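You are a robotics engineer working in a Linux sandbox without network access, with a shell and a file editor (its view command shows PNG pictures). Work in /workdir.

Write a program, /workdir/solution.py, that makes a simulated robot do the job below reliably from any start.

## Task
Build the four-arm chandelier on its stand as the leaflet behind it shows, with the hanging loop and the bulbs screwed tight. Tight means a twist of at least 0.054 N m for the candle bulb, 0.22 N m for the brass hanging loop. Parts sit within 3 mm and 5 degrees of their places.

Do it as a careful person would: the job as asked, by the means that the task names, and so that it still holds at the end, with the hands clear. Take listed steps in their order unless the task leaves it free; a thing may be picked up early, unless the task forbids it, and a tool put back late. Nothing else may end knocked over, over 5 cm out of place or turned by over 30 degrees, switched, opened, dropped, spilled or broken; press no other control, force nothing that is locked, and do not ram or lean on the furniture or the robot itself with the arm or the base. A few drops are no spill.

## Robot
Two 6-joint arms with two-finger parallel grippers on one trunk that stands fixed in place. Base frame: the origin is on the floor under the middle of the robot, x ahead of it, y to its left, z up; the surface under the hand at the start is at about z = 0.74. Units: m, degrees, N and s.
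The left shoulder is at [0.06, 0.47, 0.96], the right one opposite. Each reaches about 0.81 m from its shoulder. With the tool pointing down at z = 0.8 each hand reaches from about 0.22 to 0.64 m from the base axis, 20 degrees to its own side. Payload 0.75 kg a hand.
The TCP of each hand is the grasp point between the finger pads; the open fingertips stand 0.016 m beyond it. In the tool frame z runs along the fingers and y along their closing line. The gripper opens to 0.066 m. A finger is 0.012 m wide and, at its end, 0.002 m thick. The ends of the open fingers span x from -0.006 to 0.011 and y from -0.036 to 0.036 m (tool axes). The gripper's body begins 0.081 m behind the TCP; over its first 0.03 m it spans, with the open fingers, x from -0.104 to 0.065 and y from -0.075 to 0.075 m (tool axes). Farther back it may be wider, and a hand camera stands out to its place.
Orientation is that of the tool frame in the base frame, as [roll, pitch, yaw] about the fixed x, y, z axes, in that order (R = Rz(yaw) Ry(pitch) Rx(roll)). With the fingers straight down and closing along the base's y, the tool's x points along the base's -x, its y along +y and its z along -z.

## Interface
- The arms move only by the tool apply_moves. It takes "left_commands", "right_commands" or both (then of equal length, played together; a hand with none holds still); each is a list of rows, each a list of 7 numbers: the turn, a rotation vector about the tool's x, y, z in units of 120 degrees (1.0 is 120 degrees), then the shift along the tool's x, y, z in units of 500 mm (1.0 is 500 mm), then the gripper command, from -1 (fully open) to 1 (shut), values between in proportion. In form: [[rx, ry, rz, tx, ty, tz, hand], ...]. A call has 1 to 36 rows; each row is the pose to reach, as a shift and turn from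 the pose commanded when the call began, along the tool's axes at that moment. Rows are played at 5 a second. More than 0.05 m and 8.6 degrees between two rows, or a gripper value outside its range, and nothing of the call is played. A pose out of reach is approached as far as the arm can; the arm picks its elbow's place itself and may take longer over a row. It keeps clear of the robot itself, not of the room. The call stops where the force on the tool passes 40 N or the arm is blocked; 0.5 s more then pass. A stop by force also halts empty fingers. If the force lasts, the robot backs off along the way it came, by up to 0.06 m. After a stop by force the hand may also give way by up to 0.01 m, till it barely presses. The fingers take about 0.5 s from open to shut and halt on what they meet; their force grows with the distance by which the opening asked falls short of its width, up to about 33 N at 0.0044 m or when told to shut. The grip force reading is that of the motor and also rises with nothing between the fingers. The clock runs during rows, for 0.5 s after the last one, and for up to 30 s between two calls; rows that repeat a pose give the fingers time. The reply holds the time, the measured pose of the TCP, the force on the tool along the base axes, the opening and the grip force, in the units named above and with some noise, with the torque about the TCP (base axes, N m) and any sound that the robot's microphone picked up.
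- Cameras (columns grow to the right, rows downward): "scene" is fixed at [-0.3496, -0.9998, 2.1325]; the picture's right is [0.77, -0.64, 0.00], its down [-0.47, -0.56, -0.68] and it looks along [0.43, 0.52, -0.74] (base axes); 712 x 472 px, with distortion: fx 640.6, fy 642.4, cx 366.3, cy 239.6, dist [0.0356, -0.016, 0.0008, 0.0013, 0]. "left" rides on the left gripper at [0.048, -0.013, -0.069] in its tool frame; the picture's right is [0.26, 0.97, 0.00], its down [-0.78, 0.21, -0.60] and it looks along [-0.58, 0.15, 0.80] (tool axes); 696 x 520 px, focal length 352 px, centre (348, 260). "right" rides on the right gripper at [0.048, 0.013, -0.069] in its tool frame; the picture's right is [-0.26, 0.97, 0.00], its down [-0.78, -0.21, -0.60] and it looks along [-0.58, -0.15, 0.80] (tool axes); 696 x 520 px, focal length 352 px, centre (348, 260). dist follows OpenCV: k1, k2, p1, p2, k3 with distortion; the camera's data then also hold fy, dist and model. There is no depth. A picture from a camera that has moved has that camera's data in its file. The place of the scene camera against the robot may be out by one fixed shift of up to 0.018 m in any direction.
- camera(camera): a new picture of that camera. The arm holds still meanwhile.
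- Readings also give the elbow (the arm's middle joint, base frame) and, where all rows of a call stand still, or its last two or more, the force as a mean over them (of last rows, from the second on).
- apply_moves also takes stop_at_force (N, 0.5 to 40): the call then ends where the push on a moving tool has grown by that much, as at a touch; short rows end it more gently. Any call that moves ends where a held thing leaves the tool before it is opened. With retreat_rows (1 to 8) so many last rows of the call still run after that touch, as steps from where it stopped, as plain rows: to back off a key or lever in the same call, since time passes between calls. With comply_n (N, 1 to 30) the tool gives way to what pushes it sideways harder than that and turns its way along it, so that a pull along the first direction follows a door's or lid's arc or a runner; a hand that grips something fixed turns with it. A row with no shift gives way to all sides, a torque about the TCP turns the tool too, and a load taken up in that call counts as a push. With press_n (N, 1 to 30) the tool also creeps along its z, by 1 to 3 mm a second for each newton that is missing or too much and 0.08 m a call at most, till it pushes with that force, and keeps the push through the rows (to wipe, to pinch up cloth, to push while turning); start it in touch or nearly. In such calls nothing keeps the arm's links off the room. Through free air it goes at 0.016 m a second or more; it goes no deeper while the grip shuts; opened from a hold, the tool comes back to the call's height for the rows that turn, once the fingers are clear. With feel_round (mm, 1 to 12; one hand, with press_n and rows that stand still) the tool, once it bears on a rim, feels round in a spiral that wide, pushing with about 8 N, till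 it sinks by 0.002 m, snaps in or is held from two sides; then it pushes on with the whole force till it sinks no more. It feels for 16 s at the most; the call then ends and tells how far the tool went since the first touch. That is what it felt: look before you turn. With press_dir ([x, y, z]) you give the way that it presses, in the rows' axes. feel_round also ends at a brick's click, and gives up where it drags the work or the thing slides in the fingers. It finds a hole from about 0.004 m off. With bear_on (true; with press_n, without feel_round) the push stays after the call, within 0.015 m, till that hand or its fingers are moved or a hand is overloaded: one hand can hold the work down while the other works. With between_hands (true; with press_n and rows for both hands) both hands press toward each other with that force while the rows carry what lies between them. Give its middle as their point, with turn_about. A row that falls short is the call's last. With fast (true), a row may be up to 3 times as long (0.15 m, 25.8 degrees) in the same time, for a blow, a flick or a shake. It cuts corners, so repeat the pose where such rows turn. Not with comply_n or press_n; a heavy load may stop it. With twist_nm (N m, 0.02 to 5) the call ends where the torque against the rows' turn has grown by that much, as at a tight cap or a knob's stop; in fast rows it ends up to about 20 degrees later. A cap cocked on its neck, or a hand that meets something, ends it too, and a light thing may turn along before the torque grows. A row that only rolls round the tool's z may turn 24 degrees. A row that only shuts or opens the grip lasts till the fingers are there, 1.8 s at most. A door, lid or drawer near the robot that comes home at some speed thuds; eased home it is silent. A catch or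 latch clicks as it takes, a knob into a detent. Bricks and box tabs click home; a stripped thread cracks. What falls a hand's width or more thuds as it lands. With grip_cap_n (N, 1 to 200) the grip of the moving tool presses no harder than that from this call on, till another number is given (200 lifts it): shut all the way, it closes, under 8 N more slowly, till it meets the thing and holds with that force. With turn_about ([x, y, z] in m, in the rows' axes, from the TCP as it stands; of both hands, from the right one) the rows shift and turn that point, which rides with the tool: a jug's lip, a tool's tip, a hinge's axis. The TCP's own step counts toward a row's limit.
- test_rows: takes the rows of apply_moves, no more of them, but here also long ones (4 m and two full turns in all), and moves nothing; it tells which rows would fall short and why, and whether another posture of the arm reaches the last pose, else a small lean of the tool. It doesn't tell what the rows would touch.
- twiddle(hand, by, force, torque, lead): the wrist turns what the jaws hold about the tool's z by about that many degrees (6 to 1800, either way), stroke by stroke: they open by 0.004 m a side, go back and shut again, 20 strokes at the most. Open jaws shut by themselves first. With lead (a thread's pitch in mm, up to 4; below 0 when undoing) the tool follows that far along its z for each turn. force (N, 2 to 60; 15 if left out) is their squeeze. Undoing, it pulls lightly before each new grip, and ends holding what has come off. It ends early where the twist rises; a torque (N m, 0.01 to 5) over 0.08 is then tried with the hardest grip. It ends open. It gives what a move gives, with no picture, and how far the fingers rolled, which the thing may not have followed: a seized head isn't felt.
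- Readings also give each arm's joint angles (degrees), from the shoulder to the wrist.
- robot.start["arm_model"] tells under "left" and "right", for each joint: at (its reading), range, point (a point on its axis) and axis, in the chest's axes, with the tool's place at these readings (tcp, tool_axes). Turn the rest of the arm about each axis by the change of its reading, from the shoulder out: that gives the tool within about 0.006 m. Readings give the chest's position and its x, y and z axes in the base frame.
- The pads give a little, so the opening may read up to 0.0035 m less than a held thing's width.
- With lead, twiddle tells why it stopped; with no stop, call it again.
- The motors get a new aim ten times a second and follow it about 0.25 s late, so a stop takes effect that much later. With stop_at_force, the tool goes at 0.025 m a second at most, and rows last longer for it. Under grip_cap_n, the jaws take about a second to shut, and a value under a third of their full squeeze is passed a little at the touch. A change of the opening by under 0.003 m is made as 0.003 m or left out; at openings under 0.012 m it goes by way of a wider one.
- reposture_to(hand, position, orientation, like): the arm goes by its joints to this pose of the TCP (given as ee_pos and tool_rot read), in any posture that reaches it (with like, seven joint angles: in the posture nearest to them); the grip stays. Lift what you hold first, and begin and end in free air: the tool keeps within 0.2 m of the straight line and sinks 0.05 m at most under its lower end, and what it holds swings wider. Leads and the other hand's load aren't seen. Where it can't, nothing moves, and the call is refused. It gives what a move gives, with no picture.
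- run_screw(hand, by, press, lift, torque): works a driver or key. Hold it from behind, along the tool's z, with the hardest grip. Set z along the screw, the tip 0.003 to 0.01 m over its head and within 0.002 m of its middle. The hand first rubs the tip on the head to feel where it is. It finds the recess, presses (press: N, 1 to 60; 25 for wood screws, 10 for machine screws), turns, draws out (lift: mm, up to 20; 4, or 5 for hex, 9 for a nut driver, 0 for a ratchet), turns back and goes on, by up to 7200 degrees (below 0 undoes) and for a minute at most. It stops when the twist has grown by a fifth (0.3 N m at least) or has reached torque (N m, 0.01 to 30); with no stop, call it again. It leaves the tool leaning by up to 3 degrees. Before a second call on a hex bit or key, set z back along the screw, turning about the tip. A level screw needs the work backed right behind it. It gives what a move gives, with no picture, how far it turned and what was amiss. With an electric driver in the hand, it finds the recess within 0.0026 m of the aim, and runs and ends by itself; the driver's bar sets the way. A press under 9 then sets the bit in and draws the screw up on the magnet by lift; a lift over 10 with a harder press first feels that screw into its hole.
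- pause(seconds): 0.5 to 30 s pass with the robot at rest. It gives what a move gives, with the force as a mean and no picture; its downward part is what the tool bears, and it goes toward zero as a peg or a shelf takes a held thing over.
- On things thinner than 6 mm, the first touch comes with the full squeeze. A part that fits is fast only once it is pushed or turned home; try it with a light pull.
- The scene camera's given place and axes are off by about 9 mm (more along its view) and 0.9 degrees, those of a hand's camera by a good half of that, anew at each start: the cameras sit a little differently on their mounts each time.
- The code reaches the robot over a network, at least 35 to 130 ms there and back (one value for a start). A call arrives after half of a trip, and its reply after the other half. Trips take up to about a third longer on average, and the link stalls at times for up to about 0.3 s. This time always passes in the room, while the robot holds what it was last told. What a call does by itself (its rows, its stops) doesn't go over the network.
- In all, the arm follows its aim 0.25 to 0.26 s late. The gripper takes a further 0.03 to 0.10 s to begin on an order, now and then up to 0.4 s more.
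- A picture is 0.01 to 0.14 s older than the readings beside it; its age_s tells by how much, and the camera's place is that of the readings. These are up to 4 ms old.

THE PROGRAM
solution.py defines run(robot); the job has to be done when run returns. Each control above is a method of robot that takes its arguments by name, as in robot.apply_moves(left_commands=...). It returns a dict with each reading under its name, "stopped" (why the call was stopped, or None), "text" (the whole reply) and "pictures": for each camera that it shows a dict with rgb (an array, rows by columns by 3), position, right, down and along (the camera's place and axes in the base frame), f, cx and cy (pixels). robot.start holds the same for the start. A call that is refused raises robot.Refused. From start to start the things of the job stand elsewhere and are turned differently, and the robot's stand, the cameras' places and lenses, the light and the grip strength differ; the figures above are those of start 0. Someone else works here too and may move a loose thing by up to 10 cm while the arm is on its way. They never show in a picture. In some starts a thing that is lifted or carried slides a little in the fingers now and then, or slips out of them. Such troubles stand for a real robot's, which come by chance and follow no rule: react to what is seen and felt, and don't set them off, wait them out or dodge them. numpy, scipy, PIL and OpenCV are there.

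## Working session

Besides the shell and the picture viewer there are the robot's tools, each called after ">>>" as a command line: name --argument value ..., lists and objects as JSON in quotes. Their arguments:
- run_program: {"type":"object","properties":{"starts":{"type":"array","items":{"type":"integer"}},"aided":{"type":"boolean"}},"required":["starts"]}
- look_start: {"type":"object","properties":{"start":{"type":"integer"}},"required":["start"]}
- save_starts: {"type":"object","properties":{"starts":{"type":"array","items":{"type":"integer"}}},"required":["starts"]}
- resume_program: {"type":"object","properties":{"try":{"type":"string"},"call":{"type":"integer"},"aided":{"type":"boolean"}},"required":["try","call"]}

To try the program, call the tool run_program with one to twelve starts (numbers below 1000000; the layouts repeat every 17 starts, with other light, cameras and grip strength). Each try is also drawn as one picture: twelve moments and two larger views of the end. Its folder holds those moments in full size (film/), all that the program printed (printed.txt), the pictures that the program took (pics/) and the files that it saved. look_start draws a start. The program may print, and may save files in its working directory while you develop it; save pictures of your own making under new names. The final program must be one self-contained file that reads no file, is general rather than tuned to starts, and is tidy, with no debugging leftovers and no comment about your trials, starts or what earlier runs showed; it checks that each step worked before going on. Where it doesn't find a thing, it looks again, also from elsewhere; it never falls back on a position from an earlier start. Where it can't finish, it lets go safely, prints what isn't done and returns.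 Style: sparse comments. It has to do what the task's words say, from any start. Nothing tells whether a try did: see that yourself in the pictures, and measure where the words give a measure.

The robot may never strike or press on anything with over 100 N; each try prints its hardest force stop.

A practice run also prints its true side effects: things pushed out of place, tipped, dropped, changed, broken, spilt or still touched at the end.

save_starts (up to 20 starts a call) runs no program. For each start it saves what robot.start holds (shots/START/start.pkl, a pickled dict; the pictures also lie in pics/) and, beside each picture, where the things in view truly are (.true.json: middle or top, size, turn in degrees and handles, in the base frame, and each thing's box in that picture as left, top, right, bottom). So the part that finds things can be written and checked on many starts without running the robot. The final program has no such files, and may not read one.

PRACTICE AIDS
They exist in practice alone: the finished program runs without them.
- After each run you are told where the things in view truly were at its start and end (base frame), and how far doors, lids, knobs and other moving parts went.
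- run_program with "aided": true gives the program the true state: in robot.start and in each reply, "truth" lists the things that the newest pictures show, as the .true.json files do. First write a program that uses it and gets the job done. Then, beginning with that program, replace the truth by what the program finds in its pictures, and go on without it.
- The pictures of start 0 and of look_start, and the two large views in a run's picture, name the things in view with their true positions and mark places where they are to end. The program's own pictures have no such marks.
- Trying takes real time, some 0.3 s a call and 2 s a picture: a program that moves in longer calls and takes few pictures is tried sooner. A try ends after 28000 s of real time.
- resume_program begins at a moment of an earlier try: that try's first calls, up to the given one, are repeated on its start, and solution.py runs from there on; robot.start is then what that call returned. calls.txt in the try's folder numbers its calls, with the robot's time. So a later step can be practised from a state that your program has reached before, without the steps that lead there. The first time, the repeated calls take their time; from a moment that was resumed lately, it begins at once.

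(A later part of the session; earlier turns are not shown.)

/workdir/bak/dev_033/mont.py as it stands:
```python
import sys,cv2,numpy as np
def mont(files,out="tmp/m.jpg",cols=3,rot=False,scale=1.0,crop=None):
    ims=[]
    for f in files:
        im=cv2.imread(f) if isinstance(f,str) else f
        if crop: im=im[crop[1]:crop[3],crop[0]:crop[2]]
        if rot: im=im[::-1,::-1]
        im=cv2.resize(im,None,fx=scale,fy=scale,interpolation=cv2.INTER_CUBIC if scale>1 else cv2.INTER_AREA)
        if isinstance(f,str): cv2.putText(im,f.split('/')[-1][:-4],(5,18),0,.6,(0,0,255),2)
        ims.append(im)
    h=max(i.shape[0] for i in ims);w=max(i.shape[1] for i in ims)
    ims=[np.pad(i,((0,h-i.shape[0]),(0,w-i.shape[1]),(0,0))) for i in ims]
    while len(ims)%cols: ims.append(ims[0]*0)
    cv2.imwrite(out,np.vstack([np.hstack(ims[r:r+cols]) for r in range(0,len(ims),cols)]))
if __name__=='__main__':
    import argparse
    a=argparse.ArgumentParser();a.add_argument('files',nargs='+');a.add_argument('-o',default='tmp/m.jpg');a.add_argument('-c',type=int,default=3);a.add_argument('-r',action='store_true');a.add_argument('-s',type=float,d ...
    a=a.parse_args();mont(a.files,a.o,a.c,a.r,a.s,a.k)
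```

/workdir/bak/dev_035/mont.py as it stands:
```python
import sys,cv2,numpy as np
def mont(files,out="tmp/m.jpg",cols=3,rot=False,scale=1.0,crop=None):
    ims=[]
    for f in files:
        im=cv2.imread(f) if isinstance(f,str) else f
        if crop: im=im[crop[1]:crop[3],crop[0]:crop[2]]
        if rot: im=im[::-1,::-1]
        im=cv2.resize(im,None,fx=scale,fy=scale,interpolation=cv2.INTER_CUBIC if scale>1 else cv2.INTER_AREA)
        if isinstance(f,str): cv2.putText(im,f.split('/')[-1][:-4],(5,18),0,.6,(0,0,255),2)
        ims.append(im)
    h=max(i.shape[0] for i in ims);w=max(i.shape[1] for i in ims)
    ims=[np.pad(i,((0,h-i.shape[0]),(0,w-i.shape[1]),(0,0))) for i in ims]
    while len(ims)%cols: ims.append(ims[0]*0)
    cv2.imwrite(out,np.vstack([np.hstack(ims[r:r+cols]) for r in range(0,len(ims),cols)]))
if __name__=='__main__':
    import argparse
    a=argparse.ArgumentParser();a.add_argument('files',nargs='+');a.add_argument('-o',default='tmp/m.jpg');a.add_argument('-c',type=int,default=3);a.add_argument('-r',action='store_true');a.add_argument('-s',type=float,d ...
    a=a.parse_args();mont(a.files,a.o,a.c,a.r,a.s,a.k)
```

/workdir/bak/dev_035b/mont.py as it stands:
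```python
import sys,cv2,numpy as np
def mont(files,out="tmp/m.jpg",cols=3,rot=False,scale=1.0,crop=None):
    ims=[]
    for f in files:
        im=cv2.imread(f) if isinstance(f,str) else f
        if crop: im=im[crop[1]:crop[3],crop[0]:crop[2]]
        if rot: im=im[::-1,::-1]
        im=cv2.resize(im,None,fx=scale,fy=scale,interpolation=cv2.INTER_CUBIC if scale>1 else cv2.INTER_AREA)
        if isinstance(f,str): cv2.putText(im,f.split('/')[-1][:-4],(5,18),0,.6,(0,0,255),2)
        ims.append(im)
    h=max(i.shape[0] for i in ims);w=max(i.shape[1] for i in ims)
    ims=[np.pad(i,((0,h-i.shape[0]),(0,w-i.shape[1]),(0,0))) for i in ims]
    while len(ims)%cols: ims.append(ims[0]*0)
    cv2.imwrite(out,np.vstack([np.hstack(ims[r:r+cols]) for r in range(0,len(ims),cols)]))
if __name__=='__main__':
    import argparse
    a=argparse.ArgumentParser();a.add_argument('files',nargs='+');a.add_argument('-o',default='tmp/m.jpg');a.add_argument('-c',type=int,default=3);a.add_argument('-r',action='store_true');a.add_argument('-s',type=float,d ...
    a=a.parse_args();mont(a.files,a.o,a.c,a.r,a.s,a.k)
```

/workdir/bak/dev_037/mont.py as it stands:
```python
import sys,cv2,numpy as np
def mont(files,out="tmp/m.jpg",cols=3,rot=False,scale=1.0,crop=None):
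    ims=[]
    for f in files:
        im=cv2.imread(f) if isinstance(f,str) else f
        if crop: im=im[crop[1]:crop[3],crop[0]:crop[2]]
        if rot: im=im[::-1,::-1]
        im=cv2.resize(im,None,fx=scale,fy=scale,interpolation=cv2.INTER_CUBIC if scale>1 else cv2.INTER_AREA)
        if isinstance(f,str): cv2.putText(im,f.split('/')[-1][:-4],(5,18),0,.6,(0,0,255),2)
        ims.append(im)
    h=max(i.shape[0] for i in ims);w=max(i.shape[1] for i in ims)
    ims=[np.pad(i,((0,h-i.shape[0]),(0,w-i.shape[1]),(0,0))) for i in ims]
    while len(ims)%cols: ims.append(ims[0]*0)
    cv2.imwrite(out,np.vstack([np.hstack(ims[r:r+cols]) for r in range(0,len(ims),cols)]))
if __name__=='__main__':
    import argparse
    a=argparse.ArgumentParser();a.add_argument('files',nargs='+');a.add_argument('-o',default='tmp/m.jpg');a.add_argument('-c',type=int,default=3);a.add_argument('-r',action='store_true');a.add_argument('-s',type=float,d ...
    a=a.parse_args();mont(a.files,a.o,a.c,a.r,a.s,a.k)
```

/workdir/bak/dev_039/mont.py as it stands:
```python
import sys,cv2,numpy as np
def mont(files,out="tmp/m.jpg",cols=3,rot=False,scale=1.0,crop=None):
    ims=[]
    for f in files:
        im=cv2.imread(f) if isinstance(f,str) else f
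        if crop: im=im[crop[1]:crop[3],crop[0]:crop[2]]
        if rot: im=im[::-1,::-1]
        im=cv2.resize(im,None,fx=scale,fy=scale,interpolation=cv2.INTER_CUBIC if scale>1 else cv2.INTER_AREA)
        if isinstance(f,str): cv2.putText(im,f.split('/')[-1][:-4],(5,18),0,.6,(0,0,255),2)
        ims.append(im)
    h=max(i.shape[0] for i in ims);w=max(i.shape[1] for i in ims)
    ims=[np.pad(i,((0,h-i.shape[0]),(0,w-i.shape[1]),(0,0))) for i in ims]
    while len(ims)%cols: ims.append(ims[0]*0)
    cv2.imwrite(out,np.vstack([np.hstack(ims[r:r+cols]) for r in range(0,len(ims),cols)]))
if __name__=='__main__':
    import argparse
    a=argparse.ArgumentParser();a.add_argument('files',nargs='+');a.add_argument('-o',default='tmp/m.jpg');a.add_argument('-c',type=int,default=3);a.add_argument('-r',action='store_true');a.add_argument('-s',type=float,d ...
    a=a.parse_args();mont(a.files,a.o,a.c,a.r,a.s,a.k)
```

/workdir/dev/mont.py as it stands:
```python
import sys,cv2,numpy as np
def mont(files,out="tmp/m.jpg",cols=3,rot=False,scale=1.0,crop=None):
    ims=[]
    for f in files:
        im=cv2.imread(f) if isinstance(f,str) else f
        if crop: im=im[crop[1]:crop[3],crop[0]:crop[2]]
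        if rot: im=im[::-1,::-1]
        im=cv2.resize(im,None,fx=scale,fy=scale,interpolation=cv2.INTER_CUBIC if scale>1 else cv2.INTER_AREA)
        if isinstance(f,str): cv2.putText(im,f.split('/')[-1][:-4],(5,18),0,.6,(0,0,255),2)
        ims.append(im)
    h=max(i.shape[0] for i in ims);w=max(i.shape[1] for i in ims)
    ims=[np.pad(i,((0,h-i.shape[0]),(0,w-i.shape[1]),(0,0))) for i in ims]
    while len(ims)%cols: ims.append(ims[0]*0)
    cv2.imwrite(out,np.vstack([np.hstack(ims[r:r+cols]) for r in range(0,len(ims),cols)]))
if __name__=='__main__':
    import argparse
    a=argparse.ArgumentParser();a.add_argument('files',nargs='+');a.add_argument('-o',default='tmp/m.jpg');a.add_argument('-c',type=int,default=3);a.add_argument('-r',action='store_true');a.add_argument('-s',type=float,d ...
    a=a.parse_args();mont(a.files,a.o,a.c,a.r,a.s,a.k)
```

```bash
cd /workdir; cat runs/039_start5002/printed.txt | uniq -c | cut -c1-150 | head -70; sed -n 965,1030p solution.py; cat tmp/ends.py; ls runs/039_start5002 runs/039_start5002/pics | tail -30
```

```text
      5 Trying again: the pan cannot be moved out of the way.
      1 Trying again: the pan is not where it was.
      5 Trying again: the pan cannot be moved out of the way.
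      1 Trying again: no pan can be picked up.
      5 Trying again: the pan cannot be moved out of the way.
      1 Trying again: no pan can be picked up.
      5 Trying again: the pan cannot be moved out of the way.
      2 Trying again: no pan can be picked up.
      1 Trying again: no sleeve can be picked up.
      1 Traceback (most recent call last):
      1   File "<frozen runpy>", line 203, in _run_module_as_main
      1   File "<frozen runpy>", line 88, in _run_code
      1   File "solution.py", line 2553, in run
      1     job.assemble()
      1     ~~~~~~~~~~~~^^
      1   File "solution.py", line 2533, in assemble
      1     if not self.persist(partial(self.mount, kind), lambda: self.count(kind) > count, 14):
      1            ~~~~~~~~~~~~^^^^^^^^^^^^^^^^^^^^^^^^^^^^^^^^^^^^^^^^^^^^^^^^^^^^^^^^^^^^^^^^^
      1   File "solution.py", line 2288, in persist
      1     step()
      1     ~~~~^^
      1   File "solution.py", line 2505, in mount
      1     self.seek([kind], 3)
      1     ~~~~~~~~~^^^^^^^^^^^
      1   File "solution.py", line 1776, in seek
      1     self.find(views, point + grid((-reach, -reach), (reach, reach)), slanted)
      1     ~~~~~~~~~^^^^^^^^^^^^^^^^^^^^^^^^^^^^^^^^^^^^^^^^^^^^^^^^^^^^^^^^^^^^^^^^
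      1   File "solution.py", line 1745, in find
      1     Finder(self.world, views).find(self.world.parts, points, slanted)
      1     ~~~~~~^^^^^^^^^^^^^^^^^^^
      1   File "solution.py", line 984, in __init__
      1     self.cover(thing)
      1     ~~~~~~~~~~^^^^^^^
      1   File "solution.py", line 1023, in cover
      1     free[cv2.morphologyEx(mask, cv2.MORPH_CLOSE, np.ones((size | 1,) * 2, np.uint8)) > 0] = 0
      1                                                  ~~~~~~~^^^^^^^^^^^^^^^^^^^^^^^^^^^
      1     a = empty(shape, dtype, order, device=device)
      1 ValueError: negative dimensions are not allowed
            R = max([R, *tries], key=lambda R: (arms @ R[2]).min())
        found.append(R)
    return found


class Finder:
    """Looks for parts in a set of views whose cameras are known."""
    STEP = 5 * MM

    def __init__(self, world, views):
        self.world, self.views = world, views
        self.cameras = [world.tray.pose() @ v.over_tray for v in views]
        self.paints = [{name: (255 * p).astype(np.uint8) for name, p in paints(v).items()} for v in views]
        self.free = [self.beside_fingers(v, c) for v, c in zip(views, self.cameras)]
        if world.leaflet is None:
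            world.leaflet = self.leaflet()
        for k, free in enumerate(self.free):
            free[self.sheet(k, world.leaflet) > 0] = 0
        for thing in world.things(world.tray):
            self.cover(thing)

    @staticmethod
    def beside_fingers(view, camera):
        pixels = np.mgrid[:view.size[1]:4, :view.size[0]:4][::-1].transpose(1, 2, 0)
        rays = np.insert((pixels - view.centre) / view.f, 2, 1, axis=2)
        fingers = view.fingers()
        free = np.min([fingers(apply(camera, rays * depth)) for depth in np.arange(0.012, 0.11, 0.004)], axis=0) > MM
        return free.repeat(2, 0).repeat(2, 1).astype(np.uint8)

    def sheet(self, k, T):
        corners = LEAFLET.middle + LEAFLET.half * [[-1, -1, -1], [-1, 1, -1], [-1, 1, 1], [-1, -1, 1]]
        u, depth = self.views[k].project(self.cameras[k], apply(T, corners))
        mask = np.zeros_like(self.free[k])
        return cv2.fillPoly(mask, [(u * 8).astype(np.int32)], 255, cv2.LINE_AA, 4) if depth.min() > 0.02 else mask

    def leaflet(self):
        papers = [(p["paper"] / np.float32(128) - 1) * free for p, free in zip(self.paints, self.free)]

        def standing(p):
            return self.world.tray.pose() @ pose((p[0], p[1], TABLE - TRAY), rz(p[2] * 100) @ ry(p[3] * 100))

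        def cost(p):
            return -sum((self.sheet(k, standing(p)) * paper).sum() for k, paper in enumerate(papers))

        best = min(([0.23, y, 0, 0.25] for y in np.arange(-0.2, 0.2, 0.05)), key=cost)
        for _ in range(2):
            simplex = np.vstack([best, best + 0.03 * np.eye(4)])
            best = minimize(cost, best, method="Nelder-Mead", options={"initial_simplex": simplex, "maxfev": 150}).x
        return standing(best)

    def cover(self, thing):
        for view, camera, free in zip(self.views, self.cameras, self.free):
            u, depth = view.project(camera, apply(thing.pose(), thing.shape.skin))
            u, depth = u[view.holds(u, 0)], depth[view.holds(u, 0)]
            if len(u):
                mask = np.zeros_like(free)
                mask[tuple((u[:, ::-1] / 2).astype(int).T)] = 1
                size = int(min(2 * MM * view.f / np.median(depth), 15))
                free[cv2.morphologyEx(mask, cv2.MORPH_CLOSE, np.ones((size | 1,) * 2, np.uint8)) > 0] = 0

    def read(self, k, image, u):
        at = (np.clip(u, 0, self.views[k].size - 2) / 2 + 0.25).astype(int)
        return image[at[..., 1], at[..., 0]] * self.views[k].holds(u)

    def painted(self, kind, X, size=3):
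        """How well all views agree that the part's paint is at these points."""
import sys,glob,cv2,numpy as np,json
sys.path.insert(0,'dev')
from mont import mont
run=sys.argv[1];ims=[]
for s in sys.argv[2:]:
    d=f'runs/{run}_start{s}'
    c=json.load(open(d+'/pics/000_scene.json'));im=cv2.imread(sorted(glob.glob(d+'/film/*.png'))[-1])
    X=np.array([0.38,-0.17,0.88])-c['position'];k=im.shape[1]/(2*c['cx'])
    H,W=cv2.imread(d+'/pics/000_scene.png').shape[:2];k=im.shape[1]/W
    z=X@c['along'];u=(X@c['right']/z*c['f']+c['cx'])*k;v=(X@c['down']/z*c['f']+c['cy'])*k;r=int(0.23/z*c['f']*k)
    im=np.pad(im,((r,r),(r,r),(0,0)))[int(v):int(v)+2*r,int(u):int(u)+2*r]
    im=cv2.resize(im,(390,390),interpolation=cv2.INTER_CUBIC);cv2.putText(im,s,(5,20),0,.7,(0,0,255),2);ims.append(im)
mont(ims,cols=4)
911_right.json
911_right.png
913_right.json
913_right.png
915_right.json
915_right.png
920_right.json
920_right.png
924_right.json
924_right.png
926_right.json
926_right.png
934_right.json
934_right.png
936_right.json
936_right.png
938_right.json
938_right.png
945_right.json
945_right.png
947_right.json
947_right.png
952_right.json
952_right.png
955_right.json
955_right.png
957_right.json
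957_right.png
959_right.json
959_right.png
```

```bash
cd /workdir; python tmp/ends.py 039 5000 5001 5002 5003 5004 5005 5006 5007 5008 5009 5010 5011
```

```text
(no output)
```

View /workdir/tmp/m.jpg

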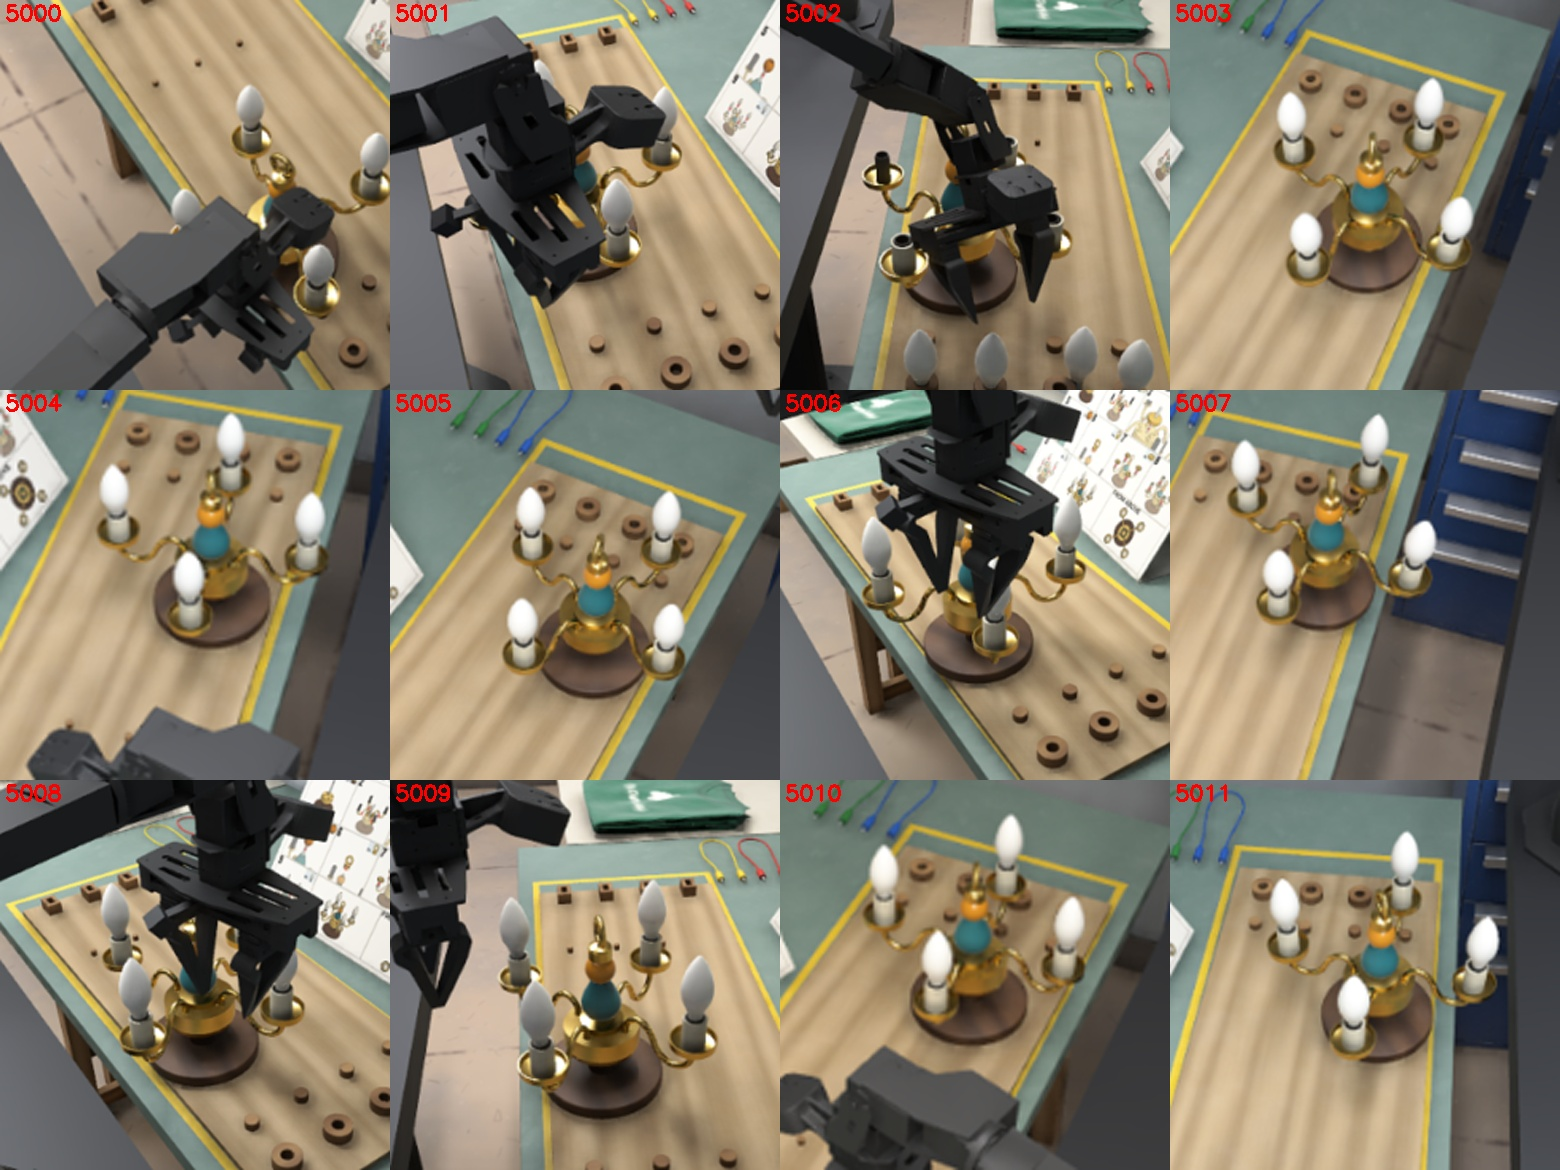

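```bash
cd /workdir; cat dev/s30_pic.py | sed -n 1,95p; grep -n "\.project(\|\.holds(" dev/s*.py; cat tmp/rebuild.py; cat tmp/t1.py
```

```text
# ---------------------------------------------------------------- pictures

def finger_distance(X, width):
    """Distance from points in the tool frame to the two wedge-shaped fingers."""
    back = 0.016 - X[..., 2]
    across = np.abs(X[..., 1]) - width / 2
    thick = np.minimum(0.0013 + 0.41 * back, 0.024)
    ahead = X[..., 0] - np.minimum(0.0083 + 0.21 * back + 0.5 * (back - 0.035).clip(0), 0.03)
    behind = -X[..., 0] - np.minimum(0.0015 + 0.33 * back, 0.026)
    return np.max([-back, -across, (across - thick) * 0.93, ahead * 0.9, behind * 0.95], axis=0)


class Picture:
    def __init__(self, data):
        self.rgb = data["rgb"]
        self.f, self.centre = data["f"], np.array([data["cx"], data["cy"]]) - 0.5
        self.size = np.array(self.rgb.shape[1::-1])
        image = cv2.GaussianBlur(self.rgb.astype(np.float32), (0, 0), 0.7)
        r, g, b = image.transpose(2, 0, 1)
        self.channels = np.dstack([(r + g + b) / 3, 1.2 * (r - g), 1.2 * ((r + g) / 2 - b)])
        self.gap_maps = None

    def gaps(self, u, normal):
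        """Distance in pixels to the nearest edge that runs across each normal."""
        if self.gap_maps is None:
            gain = 1 / np.sqrt(self.channels[..., :1] + 25) / 8
            dx, dy = (cv2.Sobel(self.channels, cv2.CV_32F, *d) * gain for d in ((1, 0), (0, 1)))
            xx, xy, yy = (dx * dx).sum(2), (dx * dy).sum(2), (dy * dy).sum(2)
            angle, strength = np.arctan2(2 * xy, xx - yy) / 2, np.sqrt(xx + yy) * 100
            edges = cv2.Canny((strength * np.cos(angle)).astype(np.int16), (strength * np.sin(angle)).astype(np.int16),
                              30, 55, L2gradient=True) > 0
            blanks = (~edges | (np.abs(wrap(angle / DEG - 15 * k, 180)) > 17) for k in range(12))
            distances = (cv2.distanceTransform(blank.astype(np.uint8), cv2.DIST_L2, 3) for blank in blanks)
            self.gap_maps = np.array([cv2.convertScaleAbs(d, alpha=4) for d in distances])
        bins = np.round(np.arctan2(normal[..., 1], normal[..., 0]) / DEG / 15).astype(int) % 12
        at = (np.clip(u, 0, self.size - 1) + 0.5).astype(int)
        return np.where(self.holds(u, 0), self.gap_maps[bins, at[..., 1], at[..., 0]] / 4, 99)

    def project(self, camera, X):
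        Y = (X - camera[:3, 3]) @ camera[:3, :3]
        return Y[..., :2] / np.maximum(Y[..., 2:], 1e-3) * self.f + self.centre, Y[..., 2]

    def holds(self, u, margin=4):
        return ((u > margin) & (u < self.size - 1 - margin)).all(-1)

    def sample(self, image, u):
        u = u.astype(np.float32)
        return cv2.remap(image, u[..., 0], u[..., 1], cv2.INTER_LINEAR, borderMode=cv2.BORDER_REPLICATE)

    def edges_near(self, u, normal, width):
        """Offset and weight of the best edge along each normal, within about width pixels."""
        radius = int(max(3, np.ceil(2.5 * width)))
        steps = np.arange(-2 * radius - 2, 2 * radius + 3) / 2
        line = u[:, None] + steps[:, None] * normal[:, None]
        side = normal[:, None, ::-1] * [1, -1]
        colour = sum(self.sample(self.channels, line + k * side) for k in (-1.5, 0, 1.5)) / 3
        strength = norm(colour[:, 4:] - colour[:, :-4]) / np.sqrt(colour[:, 2:-2, 0].clip(0) + 25) / 2
        before, here, after, steps = strength[:, :-2], strength[:, 1:-1], strength[:, 2:], steps[3:-3]
        merit = ((here >= after) & (here > before)) * np.minimum(here, 3) * np.exp(-0.5 * (steps / width) ** 2)
        best = np.arange(len(u)), merit.argmax(1)
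        found = (merit[best] > 0) & self.holds(u, 2)
        between = (after - before)[best] / np.maximum((2 * here - before - after)[best], 1e-6) / 4
        return steps[best[1]] + between * found, np.clip(here[best] - 0.25, 0, 1) * found


def hidden(points, eye, blockers):
    """Marches from each point to the eye; blockers are distance functions."""
    span = norm(eye - points)
    way = (eye - points) / span[:, None]
    gone = np.full(len(points), 1.2 * MM)
    blocked = np.zeros(len(points), bool)
    active = np.arange(len(points))
    for step in range(40):
        X = points[active] + way[active] * gone[active, None]
        d = np.min([distance(X) for distance in blockers], axis=0)
        blocked[active] = d < -0.35 * MM
        gone[active] += np.maximum(d, (0.8 + 0.1 * step) * MM)
        active = active[~blocked[active] & (gone[active] < span[active] - 0.01)]
        if not len(active):
            break
    return blocked


def spaced(u, normal, cell):
    """Indices that keep one point per cell and direction."""
    direction = np.round(np.arctan2(normal[:, 1], normal[:, 0]) / (np.pi / 2)).astype(int) % 4
    cells = (u // cell).astype(int)
    return np.unique((cells[:, 0] * 1000 + cells[:, 1]) * 4 + direction, return_index=True)[1]


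def placed(shape, T):
    back = inv(T)
    return lambda X: shape.distance(apply(back, X))

dev/s30_pic.py:38:        return np.where(self.holds(u, 0), self.gap_maps[bins, at[..., 1], at[..., 0]] / 4, 99)
dev/s30_pic.py:62:        found = (merit[best] > 0) & self.holds(u, 2)
dev/s40_world.py:192:        inside = np.flatnonzero(view.holds(u) & ((X - eye) @ camera[:3, 2] > 0.02))
dev/s40_world.py:211:        u, depth = self.view.project(camera, X)
dev/s40_world.py:247:        u = view.project(camera, (X - centre) @ turns + shifts[:, None])[0]
dev/s40_world.py:251:            score += extra(lambda Y: view.project(camera, (Y - centre) @ turns + shifts[:, None])[0])
dev/s50_find.py:36:    return lambda project: (lambda u: 2 * (view.sample(wood, u) * view.holds(u) * sign).mean(1))(project(X))
dev/s50_find.py:125:        u, depth = self.views[k].project(self.cameras[k], apply(T, corners))
dev/s50_find.py:146:            u, depth = view.project(camera, apply(thing.pose(), thing.shape.skin))
dev/s50_find.py:147:            u, depth = u[view.holds(u, 0)], depth[view.holds(u, 0)]
dev/s50_find.py:156:        return image[at[..., 1], at[..., 0]] * self.views[k].holds(u)
dev/s50_find.py:162:            u = view.project(self.cameras[k], X)[0]
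dev/s50_find.py:174:            u, depth = view.project(camera, middles)
dev/s50_find.py:175:            shown = np.flatnonzero(view.holds(u, -20) & (depth > 0.03))
dev/s50_find.py:183:            u = view.project(camera, faces[index] @ turns + T[:, None, :3, 3])[0]
dev/s50_find.py:187:                u, depth = view.project(camera, edges[index] @ turns + T[:, None, :3, 3])
dev/s50_find.py:277:            u, depth = view.project(camera, X)
dev/s50_find.py:278:            along = unit(view.project(camera, X + slots.tangents @ poses[:, :3, :3].swapaxes(1, 2) * MM)[0] - u)
exec(open('/workdir/dev/lib.py').read())
def pics(run,numbers,hands):
    out=[]
    for n in numbers:
        f=glob.glob(f'/workdir/runs/{run}/pics/{n:03d}_*.png')[0];side=f[:-4].split('_')[-1];h=hands[side]
        d=json.load(open(f[:-3]+'json'));d['rgb']=cv2.imread(f)[...,::-1].copy()
        axes=Rotation.from_matrix(np.array([d['right'],d['down'],d['along']]).T).as_matrix()
        v=View(h,d,inverse(side,pose(d['position'],axes)@inv(h.mount)));v.n=n;out.append(v)
    return out
def rebuild(run,numbers):
    e=Eyes.__new__(Eyes);w=e.world=World();e.tray,e.body=w.tray,w.body
    hands={s:Limb(w.belief,s) for s in SHOULDER}
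    V=pics(run,numbers,hands);by={h:[v for v in V if v.hand is h] for h in hands.values()}
    ordered=[v for p in zip_longest(*by.values()) for v in p if v]
    w.tray.put(pose((0.48,-0.07,TRAY)),spread((50,40,0.01),(0.001,0.001,1.5)))
    for h in by: h.cast=colour_cast(by[h])
    for v in ordered: w.absorb(v,tray_hint(v,w.tray))
    for v in ordered: w.absorb(v)
    return e,hands,ordered
if __name__=='__main__':
    e,hands,V=rebuild('037_start4007',[279,281,283,285,287,289,292,295,297,299,301,303])
    t=time.time();e.find(V,apply(e.tray.pose(),grid((-0.21,-0.56),(0.29,0.5))));print(time.time()-t)
    for p in e.world.parts: print(p.kind,p.known,p.middle().round(3) if p.known else '',round(float(lean(p.pose()))),getattr(p,'score',None))
    dump((e.world,hands),'/workdir/tmp/w4007.pkl')
exec(open('/workdir/tmp/rebuild.py').read().split("if __name__")[0])
DEBUG=True
for nums in ([265,267,269],[272,274,276],[279,281,283,285,287,289],[307,309,311,313,315,317]):
    w,hands=load('/workdir/tmp/w4007.pkl')
    V=pics('037_start4007',nums,hands)
    for v in V*2: w.absorb(v)
    arm=w.parts[1];t=time.time()
    Finder(w,V).find([arm],np.array([0.4,0.24,0.77])+grid((-.12,-.12),(.12,.12)),['arm'])
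    print(nums,arm.known,arm.middle().round(3),lean(arm.pose()),getattr(arm,'score',0),time.time()-t)
    if arm.known:
        for v in V: w.absorb(v)
        tile([drawn(v) for v in V[:3]],3,f'/workdir/tmp/m{nums[0]}.jpg');print([round(v.support.get(arm,0),2) for v in V])
    np.save('/workdir/tmp/prop.npy',inv(w.tray.pose())@arm.pose())
```

```bash
cd /workdir; python dev/mont.py $(ls runs/039_start5002/pics/*.png | tail -16) -c 4 -s 0.56; tail -40 runs/039_start5002/calls.txt | cut -c1-140
```

```text
860 1723.6 s apply_moves
861 1723.7 s camera
862 1727.2 s apply_moves
863 1728.7 s apply_moves
864 1730.3 s apply_moves
865 1730.4 s camera
866 1736.5 s apply_moves
867 1736.6 s camera
868 1739.2 s apply_moves
869 1740.5 s apply_moves
870 1741.7 s apply_moves
871 1749.0 s apply_moves
872 1750.4 s apply_moves
873 1752.0 s apply_moves
874 1754.9 s apply_moves
875 1755.0 s camera
876 1761.1 s apply_moves
877 1761.2 s camera
878 1769.6 s apply_moves
879 1769.7 s camera
880 1772.0 s apply_moves
881 1773.2 s apply_moves
882 1774.2 s apply_moves
883 1775.3 s apply_moves
884 1776.5 s apply_moves
885 1778.3 s apply_moves
886 1778.4 s camera
887 1783.6 s apply_moves
888 1783.7 s camera
889 1785.2 s apply_moves
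890 1786.5 s apply_moves
891 1787.9 s apply_moves
892 1789.5 s apply_moves
893 1789.7 s camera
894 1797.4 s apply_moves
895 1797.5 s camera
896 1803.1 s apply_moves
897 1803.2 s camera
898 1806.1 s apply_moves
899 1806.2 s camera
```

View /workdir/tmp/m.jpg

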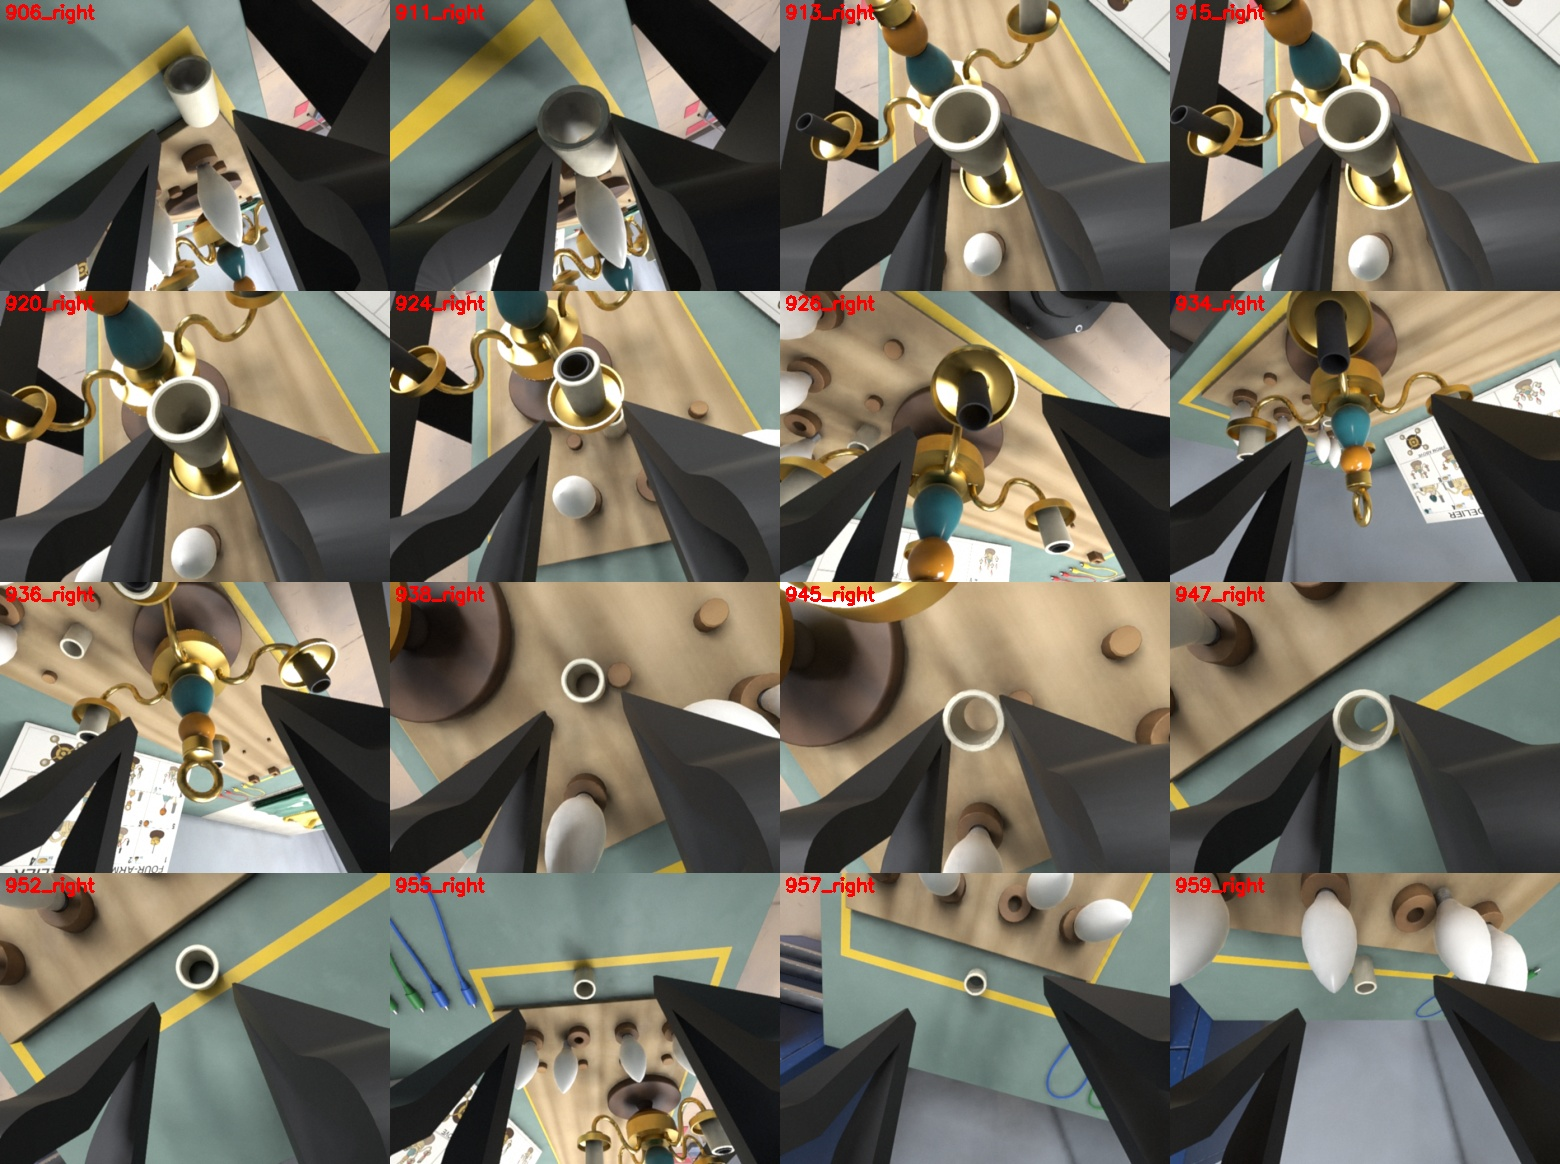

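```bash
cd /workdir; sed -n 140,347p dev/s50_find.py; sed -n 180,262p dev/s40_world.py
```

```text
            simplex = np.vstack([best, best + 0.03 * np.eye(4)])
            best = minimize(cost, best, method="Nelder-Mead", options={"initial_simplex": simplex, "maxfev": 150}).x
        return standing(best)

    def cover(self, thing):
        for view, camera, free in zip(self.views, self.cameras, self.free):
            u, depth = view.project(camera, apply(thing.pose(), thing.shape.skin))
            u, depth = u[view.holds(u, 0)], depth[view.holds(u, 0)]
            if len(u):
                mask = np.zeros_like(free)
                mask[tuple((u[:, ::-1] / 2).astype(int).T)] = 1
                size = int(min(2 * MM * view.f / np.median(depth), 15))
                free[cv2.morphologyEx(mask, cv2.MORPH_CLOSE, np.ones((size | 1,) * 2, np.uint8)) > 0] = 0

    def read(self, k, image, u):
        at = (np.clip(u, 0, self.views[k].size - 2) / 2 + 0.25).astype(int)
        return image[at[..., 1], at[..., 0]] * self.views[k].holds(u)

    def painted(self, kind, X, size=3):
        """How well all views agree that the part's paint is at these points."""
        seen, total = 0, 0.2
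        for k, view in enumerate(self.views):
            u = view.project(self.cameras[k], X)[0]
            free = self.read(k, self.free[k], u)
            paint = cv2.dilate(self.paints[k][PAINT[kind]] * self.free[k], np.ones((size, size)))
            paint = cv2.blur(paint, (size, size))
            seen, total = seen + free * self.read(k, paint, u) / 255, total + free
        return seen / total

    def likeness(self, kind, poses, blur=None):
        """Scores poses by paint, and by edges within blur of the outline's if that is given."""
        middles = poses[:, :3, :3] @ SHAPES[kind].middle + poses[:, :3, 3]
        sums = np.zeros((4, len(poses)))
        for k, (view, camera) in enumerate(zip(self.views, self.cameras)):
            u, depth = view.project(camera, middles)
            shown = np.flatnonzero(view.holds(u, -20) & (depth > 0.03))
            if not len(shown):
                continue
            T, weight = poses[shown], np.minimum(0.35 / depth[shown], 1.5) ** 2
            sights = (np.einsum("ni,nij->nj", camera[:3, 3] - middles[shown], T[:, :3, :3]) @ SIGHTS.T).argmax(1)
            used, index = np.unique(sights, return_inverse=True)
            edges, normals, faces = (np.array(a) for a in zip(*[stencil(kind, s) for s in used]))
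            turns = T[:, :3, :3].transpose(0, 2, 1)
            u = view.project(camera, faces[index] @ turns + T[:, None, :3, 3])[0]
            free, paint = self.read(k, self.free[k], u), self.read(k, self.paints[k][PAINT[kind]], u)
            sums[:2, shown] += weight * np.mean([free * paint / 255, free], axis=2)
            if blur:
                u, depth = view.project(camera, edges[index] @ turns + T[:, None, :3, 3])
                gaps = view.gaps(u, normals[index] @ (turns @ camera[:3, :2]))
                free = self.read(k, self.free[k], u)
                close = np.exp(-0.5 * gaps ** 2 / (0.9 ** 2 + (blur * view.f / np.maximum(depth, 0.03)) ** 2))
                sums[2:, shown] += weight * np.mean([free * close, free], axis=2)
        paint, edges = sums[0::2] / (sums[1::2] + 0.15)
        return edges * ramp(paint, -0.2, 0.8) if blur else paint

    def grounded(self, kind, turns, points):
        """Poses with the part's core over these points and its lowest point on the tray or the table."""
        poses = np.tile(np.eye(4), (len(points), 1, 1))
        poses[:, :3, :3], poses[:, :3, 3] = turns, points - turns @ (np.array(CORE[kind]) * MM)
        for T in batches(poses, 2000):
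            X = SHAPES[kind].hull @ T[:, :3, :3].transpose(0, 2, 1) + T[:, None, :3, 3]
            T[:, 2, 3] += (self.world.ground(X) - X[..., 2]).max(1)
        return poses

    def cores(self, kind, rest, points):
        """Those of the points over which the part's core may be."""
        core = rest[2] @ (np.array(CORE[kind]) * MM) - (SHAPES[kind].hull @ rest[2]).min()
        points = points + UP * (self.world.ground(points) + core - points[:, 2])[:, None]
        paint = self.painted(kind, points)
        return points[np.argsort(-paint)[:min((paint > 0.45).sum(), 1200)]]

    def propped(self, kind, rest, points):
        """Poses at random slants, for a part that leans on something."""
        rng, count = np.random.default_rng(0), min(500 * len(points), 60000)
        if not count:
            return []
        tilts = Rotation.from_rotvec(rng.normal(size=(count, 3)) * [1, 1, 0] * 18 * DEG).as_matrix()
        turns = tilts @ rz(rng.uniform(0, 360, count)) @ rest
        return batches(self.grounded(kind, turns, rng.choice(points, count)), 2000)

    def resting(self, kind, rest, points):
        """Poses on level ground, or tipped over the tray's edge."""
        period = SYMMETRY.get(kind, 0) if abs(rest[2, 2]) > 0.99 else 180 if kind == "sleeve" else 360
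        yaws = np.arange(0, max(period, 1), 7.5 if kind in ("arm", "body") else 15)
        inside, outward = self.world.tray_edge(points)
        brink, level = np.abs(inside) < SHAPES[kind].reach, np.ones(len(points), bool)
        attitudes = [(level, np.eye(3), rest)]
        if kind == "arm" and rest[2, 2] > 0.99:
            attitudes += [(brink, np.eye(3), ry(tilt)) for tilt in (-9, 13)]
        elif kind != "body":
            brink &= (inside < 4 * MM) | (kind == "arm")
            attitudes += [(brink, Rotation.from_rotvec(np.cross(UP, outward[brink]) * tilt * DEG).as_matrix(), rest)
                          for tilt in (11, 22, 33) if brink.any()]
        return [self.grounded(kind, tilts @ rz(yaw) @ R, points[chosen])
                for (chosen, tilts, R), yaw in product(attitudes, yaws) if chosen.any()]

    def refined(self, kind, T, rough=False):
        rng, middle = np.random.default_rng(0), SHAPES[kind].middle
        for size in (2.5, 2, 1.5, 1.2) * rough + (1, 0.6, 0.35):
            twists = rng.normal(size=(120, 6)) * spread((3, 3, 1), (3, 3, 6)) * size
            twists[0] = 0
            poses = np.tile(T, (120, 1, 1))
            poses[:, :3, :3] = Rotation.from_rotvec(twists[:, 3:]).as_matrix() @ T[:3, :3]
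            poses[:, :3, 3] = apply(T, middle) + twists[:, :3] - poses[:, :3, :3] @ middle
            scores = self.likeness(kind, poses, 1.5 * MM * size)
            T = poses[scores.argmax()]
        return T

    def polished(self, kind, start):
        """The pose fitted to the edges in all views, and how well it fits."""
        T, prior = start, np.diag(spread(3, 4) ** -2)
        for widths in ((2.5, 2, 1.5), (1.5, 1.3)):
            outlines = [(Outline(v, SHAPES[kind], T, self.world.things(), c), c)
                        for v, c in zip(self.views, self.cameras)]
            outlines = [(o, c) for o, c in outlines if len(o) >= 10]
            for width in widths:
                H, b = prior, -prior @ twist_between(start, T)
                for outline, camera in outlines:
                    rows, offsets, weights = outline.measure(camera, T, width)
                    rows = rows @ about(T[:3, 3])
                    H, b = H + rows.T @ (rows * weights[:, None]), b + rows.T @ (weights * offsets)
                T = nudged(T, np.linalg.solve(H, b))
        support = sum(len(o) * o.support(c, T) for o, c in outlines) / (sum(len(o) for o, _ in outlines) + 10)
        if kind in ("pan", "plate"):
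            ring = Lathe.ring(12) * 7.6 * MM + UP * (11 if kind == "plate" else 1.5) * MM
            bore = self.painted(kind, apply(T, ring), 1)
            support += (bore.mean() - 0.6) * (0.25 if kind == "plate" else -0.25)
        return support * ramp(self.likeness(kind, T[None])[0], -0.2, 0.75), T

    def turned(self, T):
        """The body's pose, turned from its former heading till its slots and the arms in them lie on edges."""
        body, slots = self.world.body, Shape(*SHAPES["body"].solids[1:])
        poses = pose(T[:3, 3], rz(heading(body.value[:, 0]) + np.arange(-45, 45, 1.5)))
        arms = [part for part in self.world.parts if part.parent is body and part.kind == "arm" and part.known]
        score = sum(self.likeness("arm", poses @ arm.value, 2 * MM) for arm in arms) + np.zeros(len(poses))
        for k, (view, camera) in enumerate(zip(self.views, self.cameras)):
            X = apply(poses, slots.points)
            u, depth = view.project(camera, X)
            along = unit(view.project(camera, X + slots.tangents @ poses[:, :3, :3].swapaxes(1, 2) * MM)[0] - u)
            gaps = view.gaps(u, along[..., ::-1] * [1, -1]) * depth / view.f
            score += (np.exp(-0.5 * (gaps / (1.5 * MM)) ** 2) * self.read(k, self.free[k], u)).mean(1) / len(self.views)
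        return poses[score.argmax()]

    def oddness(self, kind, rest, T, propped):
        """How unlikely an attitude is: lying, overturned, or tipped away from the tray's edge."""
        inside = self.world.tray_edge(apply(T, SHAPES[kind].middle))[0]
        brink = -SHAPES[kind].reach < inside < (SHAPES[kind].reach if kind == "arm" else 6 * MM)
        lying = (0.2 if kind in RIVALS else 0.04) * (rest[2, 2] < 0.99)
        return lying + (0.08 if propped else 0.15) * ramp(abs(lean(T) - lean(rest)), 6, 14) * (not brink)

    def lead(self, kind, T, score):
        """By how much a part's score beats that of the kind which looks like it, in the same place."""
        other = RIVALS[kind]
        return score - self.polished(other, self.refined(other, T))[0] - (0.07 if kind == "plate" else -0.09)

    def candidates(self, kind, attitudes, propped, points, count):
        """Scores and poses of the best fitting places."""
        found = []
        for rest in rests(kind)[attitudes]:
            poses = (self.propped if propped else self.resting)(kind, rest, self.cores(kind, rest, points))
            poses = np.vstack([np.zeros((0, 4, 4))] + [T[self.likeness(kind, T) > 0.5] for T in poses])
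            scores = np.concatenate([self.likeness(kind, T, 2.2 * MM) for T in batches(poses, 2000)])
            middles = poses[:, :3, :3] @ SHAPES[kind].middle + poses[:, :3, 3]
            for _ in range(count):
                if scores.max(initial=0) > 0.3:
                    best = scores.argmax()
                    T = self.refined(kind, poses[best], propped)
                    score, T = self.polished(kind, self.turned(T) if kind == "body" else T)
                    if kind in RIVALS and score > 0.4:
                        score *= self.lead(kind, T, score) > 0
                    found.append((score - self.oddness(kind, rest, T, propped), T, kind))
                    scores[norm(middles - middles[best]) < min(0.8 * SHAPES[kind].reach, 0.025)] = 0
        return found

    def vacant(self, kind, T):
        X = apply(T, SHAPES[kind].skin[::3])
        return all(np.mean(placed(t.shape, t.pose())(X) < 1.5 * MM) < 0.2 for t in self.world.things(self.world.tray))

    def stand(self, thing, T):
        """Takes a found pose over; what is nearly upright on the ground stands on it."""
        ground = self.world.ground(T[:3, 3])
        if lean(T) < 5 and abs(T[2, 3] - ground) < 3 * MM and thing.kind != "arm":
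            loose = 0.1 if thing.kind == "body" else 1
            standing = pose((*T[:2, 3], ground), rz(heading(T[:, 0])))
            thing.put(standing, spread((1.5, 1.5, 0.6 * loose), (loose, loose, 2)))
        else:
            X = apply(T, thing.shape.hull)
            sunk = (self.world.ground(X) - X[:, 2]).max()
            thing.put(shifted(T, UP * sunk * (abs(sunk) < 4 * MM)), spread((1.5, 1.5, 1), 2))

    def find(self, things, points, slanted=()):
        """Gives the best fitting poses over the points to the things that have none; some kinds may be propped up."""
        standing, lying, either = slice(1), slice(1, None), slice(None)
        rounds = (standing, False, 0.62), (lying, False, 0.45), (either, False, 0.42), (either, True, 0.42)
        for group in (("body",), ("baluster", "bead"), ("plate", "pan"), ("arm",), ("bulb", "sleeve"), ("loop",)):
            pool = []
            for attitudes, propped, enough in rounds:
                missing = [t for t in things if t.kind in group and not t.known]
                for kind in dict.fromkeys(t.kind for t in missing):
                    if not propped or kind in slanted:
                        pool += self.candidates(kind, attitudes, propped, points, len(missing) + 3)
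                if DEBUG and missing: print('  ',group,enough,[(k[:3],round(float(s),2),round(lean(T)),*(T[:2,3]*1000).astype(int).tolist()) for s,T,k in sorted(pool,key=lambda e:-e[0]) if s>.3])
                for score, T, kind in sorted(pool, key=lambda entry: -entry[0]):
                    thing = next((t for t in missing if t.kind == kind and not t.known), None)
                    if thing and score > enough and self.vacant(kind, T):
                        self.stand(thing, T)
                        thing.score=score
                        self.cover(thing)
        return lambda X: finger_distance(apply(back, X), self.width) - 0.8 * MM


class Outline:
    """The visible edges of a shape in one view, kept in the shape's own frame."""

    def __init__(self, view, shape, T, others, camera=None, cell=4):
        self.view = weakref.proxy(view)
        camera = view.camera() if camera is None else camera
        eye = camera[:3, 3]
        self.points, self.normals = shape.contour(apply(inv(T), eye))
        X, u, n, _ = self.seen(camera, T)
        inside = np.flatnonzero(view.holds(u) & ((X - eye) @ camera[:3, 2] > 0.02))
        keep = inside[spaced(u[inside], n[inside], cell)]
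        if len(keep):
            rays = X[keep] - eye
            blockers = [] if shape is FINGERTIP else [view.fingers(), placed(shape, T)]
            for other in others:
                to = other.middle() - eye
                nearest = rays * np.clip(rays @ to / (rays * rays).sum(1), 0, 1)[:, None]
                if (norm(nearest - to) < other.shape.reach).any():
                    blockers.append(placed(other.shape, other.pose()))
            keep = keep[~hidden(X[keep], eye, blockers)] if blockers else keep
        self.points, self.normals = self.points[keep], self.normals[keep]

    def __len__(self):
        return len(self.points)

    def seen(self, camera, T):
        """Points, pixels, normals in the picture, and how far each edge moves per twist of the shape."""
        X, M = apply(T, self.points), self.normals @ T[:3, :3].T
        u, depth = self.view.project(camera, X)
        across = M @ camera[:3, :2]
        slope = M * (self.view.f / np.maximum(depth, 0.01) / np.maximum(norm(across), 0.1))[:, None]
        return X, u, unit(across), np.hstack([slope, np.cross(X, slope)])

    def measure(self, camera, T, width):
        """Rows, offsets and weights of the edges found within about width pixels."""
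        _, u, n, rows = self.seen(camera, T)
        offsets, weights = self.view.edges_near(u, n, width)
        noise = 0.35 ** 2 + (0.12 * MM * norm(rows[:, :3])) ** 2 + (width - 1) ** 2 / 4
        weights = weights / (1 + (1.5 * offsets / width) ** 2) ** 2 / noise
        return rows, offsets, weights / (3 + len(u) / 60)

    def support(self, camera, T):
        """The share of the outline that lies on edges of the picture."""
        _, u, n, rows = self.seen(camera, T)
        offsets, weights = self.view.edges_near(u, n, 1.5)
        width = np.hypot(0.9, 0.25 * MM * norm(rows[:, :3]))
        return np.mean(np.minimum(2 * weights, 1) * np.exp(-0.5 * (offsets / width) ** 2))


def search(view, camera, X, n, cov, extra=None, count=500):
    """The twist, drawn from cov, that lays the points X best on edges; a cross-entropy search."""
    rng = np.random.default_rng(0)
    pick = rng.permutation(len(X))[:200]
    X, n = X[pick], n[pick]
    scales, axes = np.linalg.eigh(cov)
    basis = axes * np.sqrt(scales.clip(0))
    mean, root = np.zeros(6), np.eye(6) * 1.2
    for _ in range(8):
        draws = mean + rng.normal(size=(count, 6)) @ root.T
        draws[0] = mean
        twists = draws @ basis.T
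        centre = X.mean(0)
        shifts = twists[:, :3] + np.cross(twists[:, 3:], centre) + centre
        turns = Rotation.from_rotvec(twists[:, 3:]).as_matrix().transpose(0, 2, 1)
        u = view.project(camera, (X - centre) @ turns + shifts[:, None])[0]
        width = np.clip(0.45 * np.median(norm(u.std(0))), 1.5, 12)
        score = np.exp(-0.5 * (view.gaps(u, n) / width) ** 2).mean(1) - 0.003 * (draws ** 2).sum(1)
        if extra:
            score += extra(lambda Y: view.project(camera, (Y - centre) @ turns + shifts[:, None])[0])
        best = draws[np.argsort(-score)[:count // 35]]
        mean, root = best[:4].mean(0), np.linalg.cholesky(0.8 * np.cov(best.T) + 0.15 * root @ root.T)
    return basis @ mean


class World:
    def __init__(self):
        self.belief = Belief()
        self.tray = Thing(self.belief, "tray")
        self.parts = [Thing(self.belief, kind) for kind, count in COUNTS.items() for _ in range(count)]
        self.body, self.leaflet = self.parts[0], None
```

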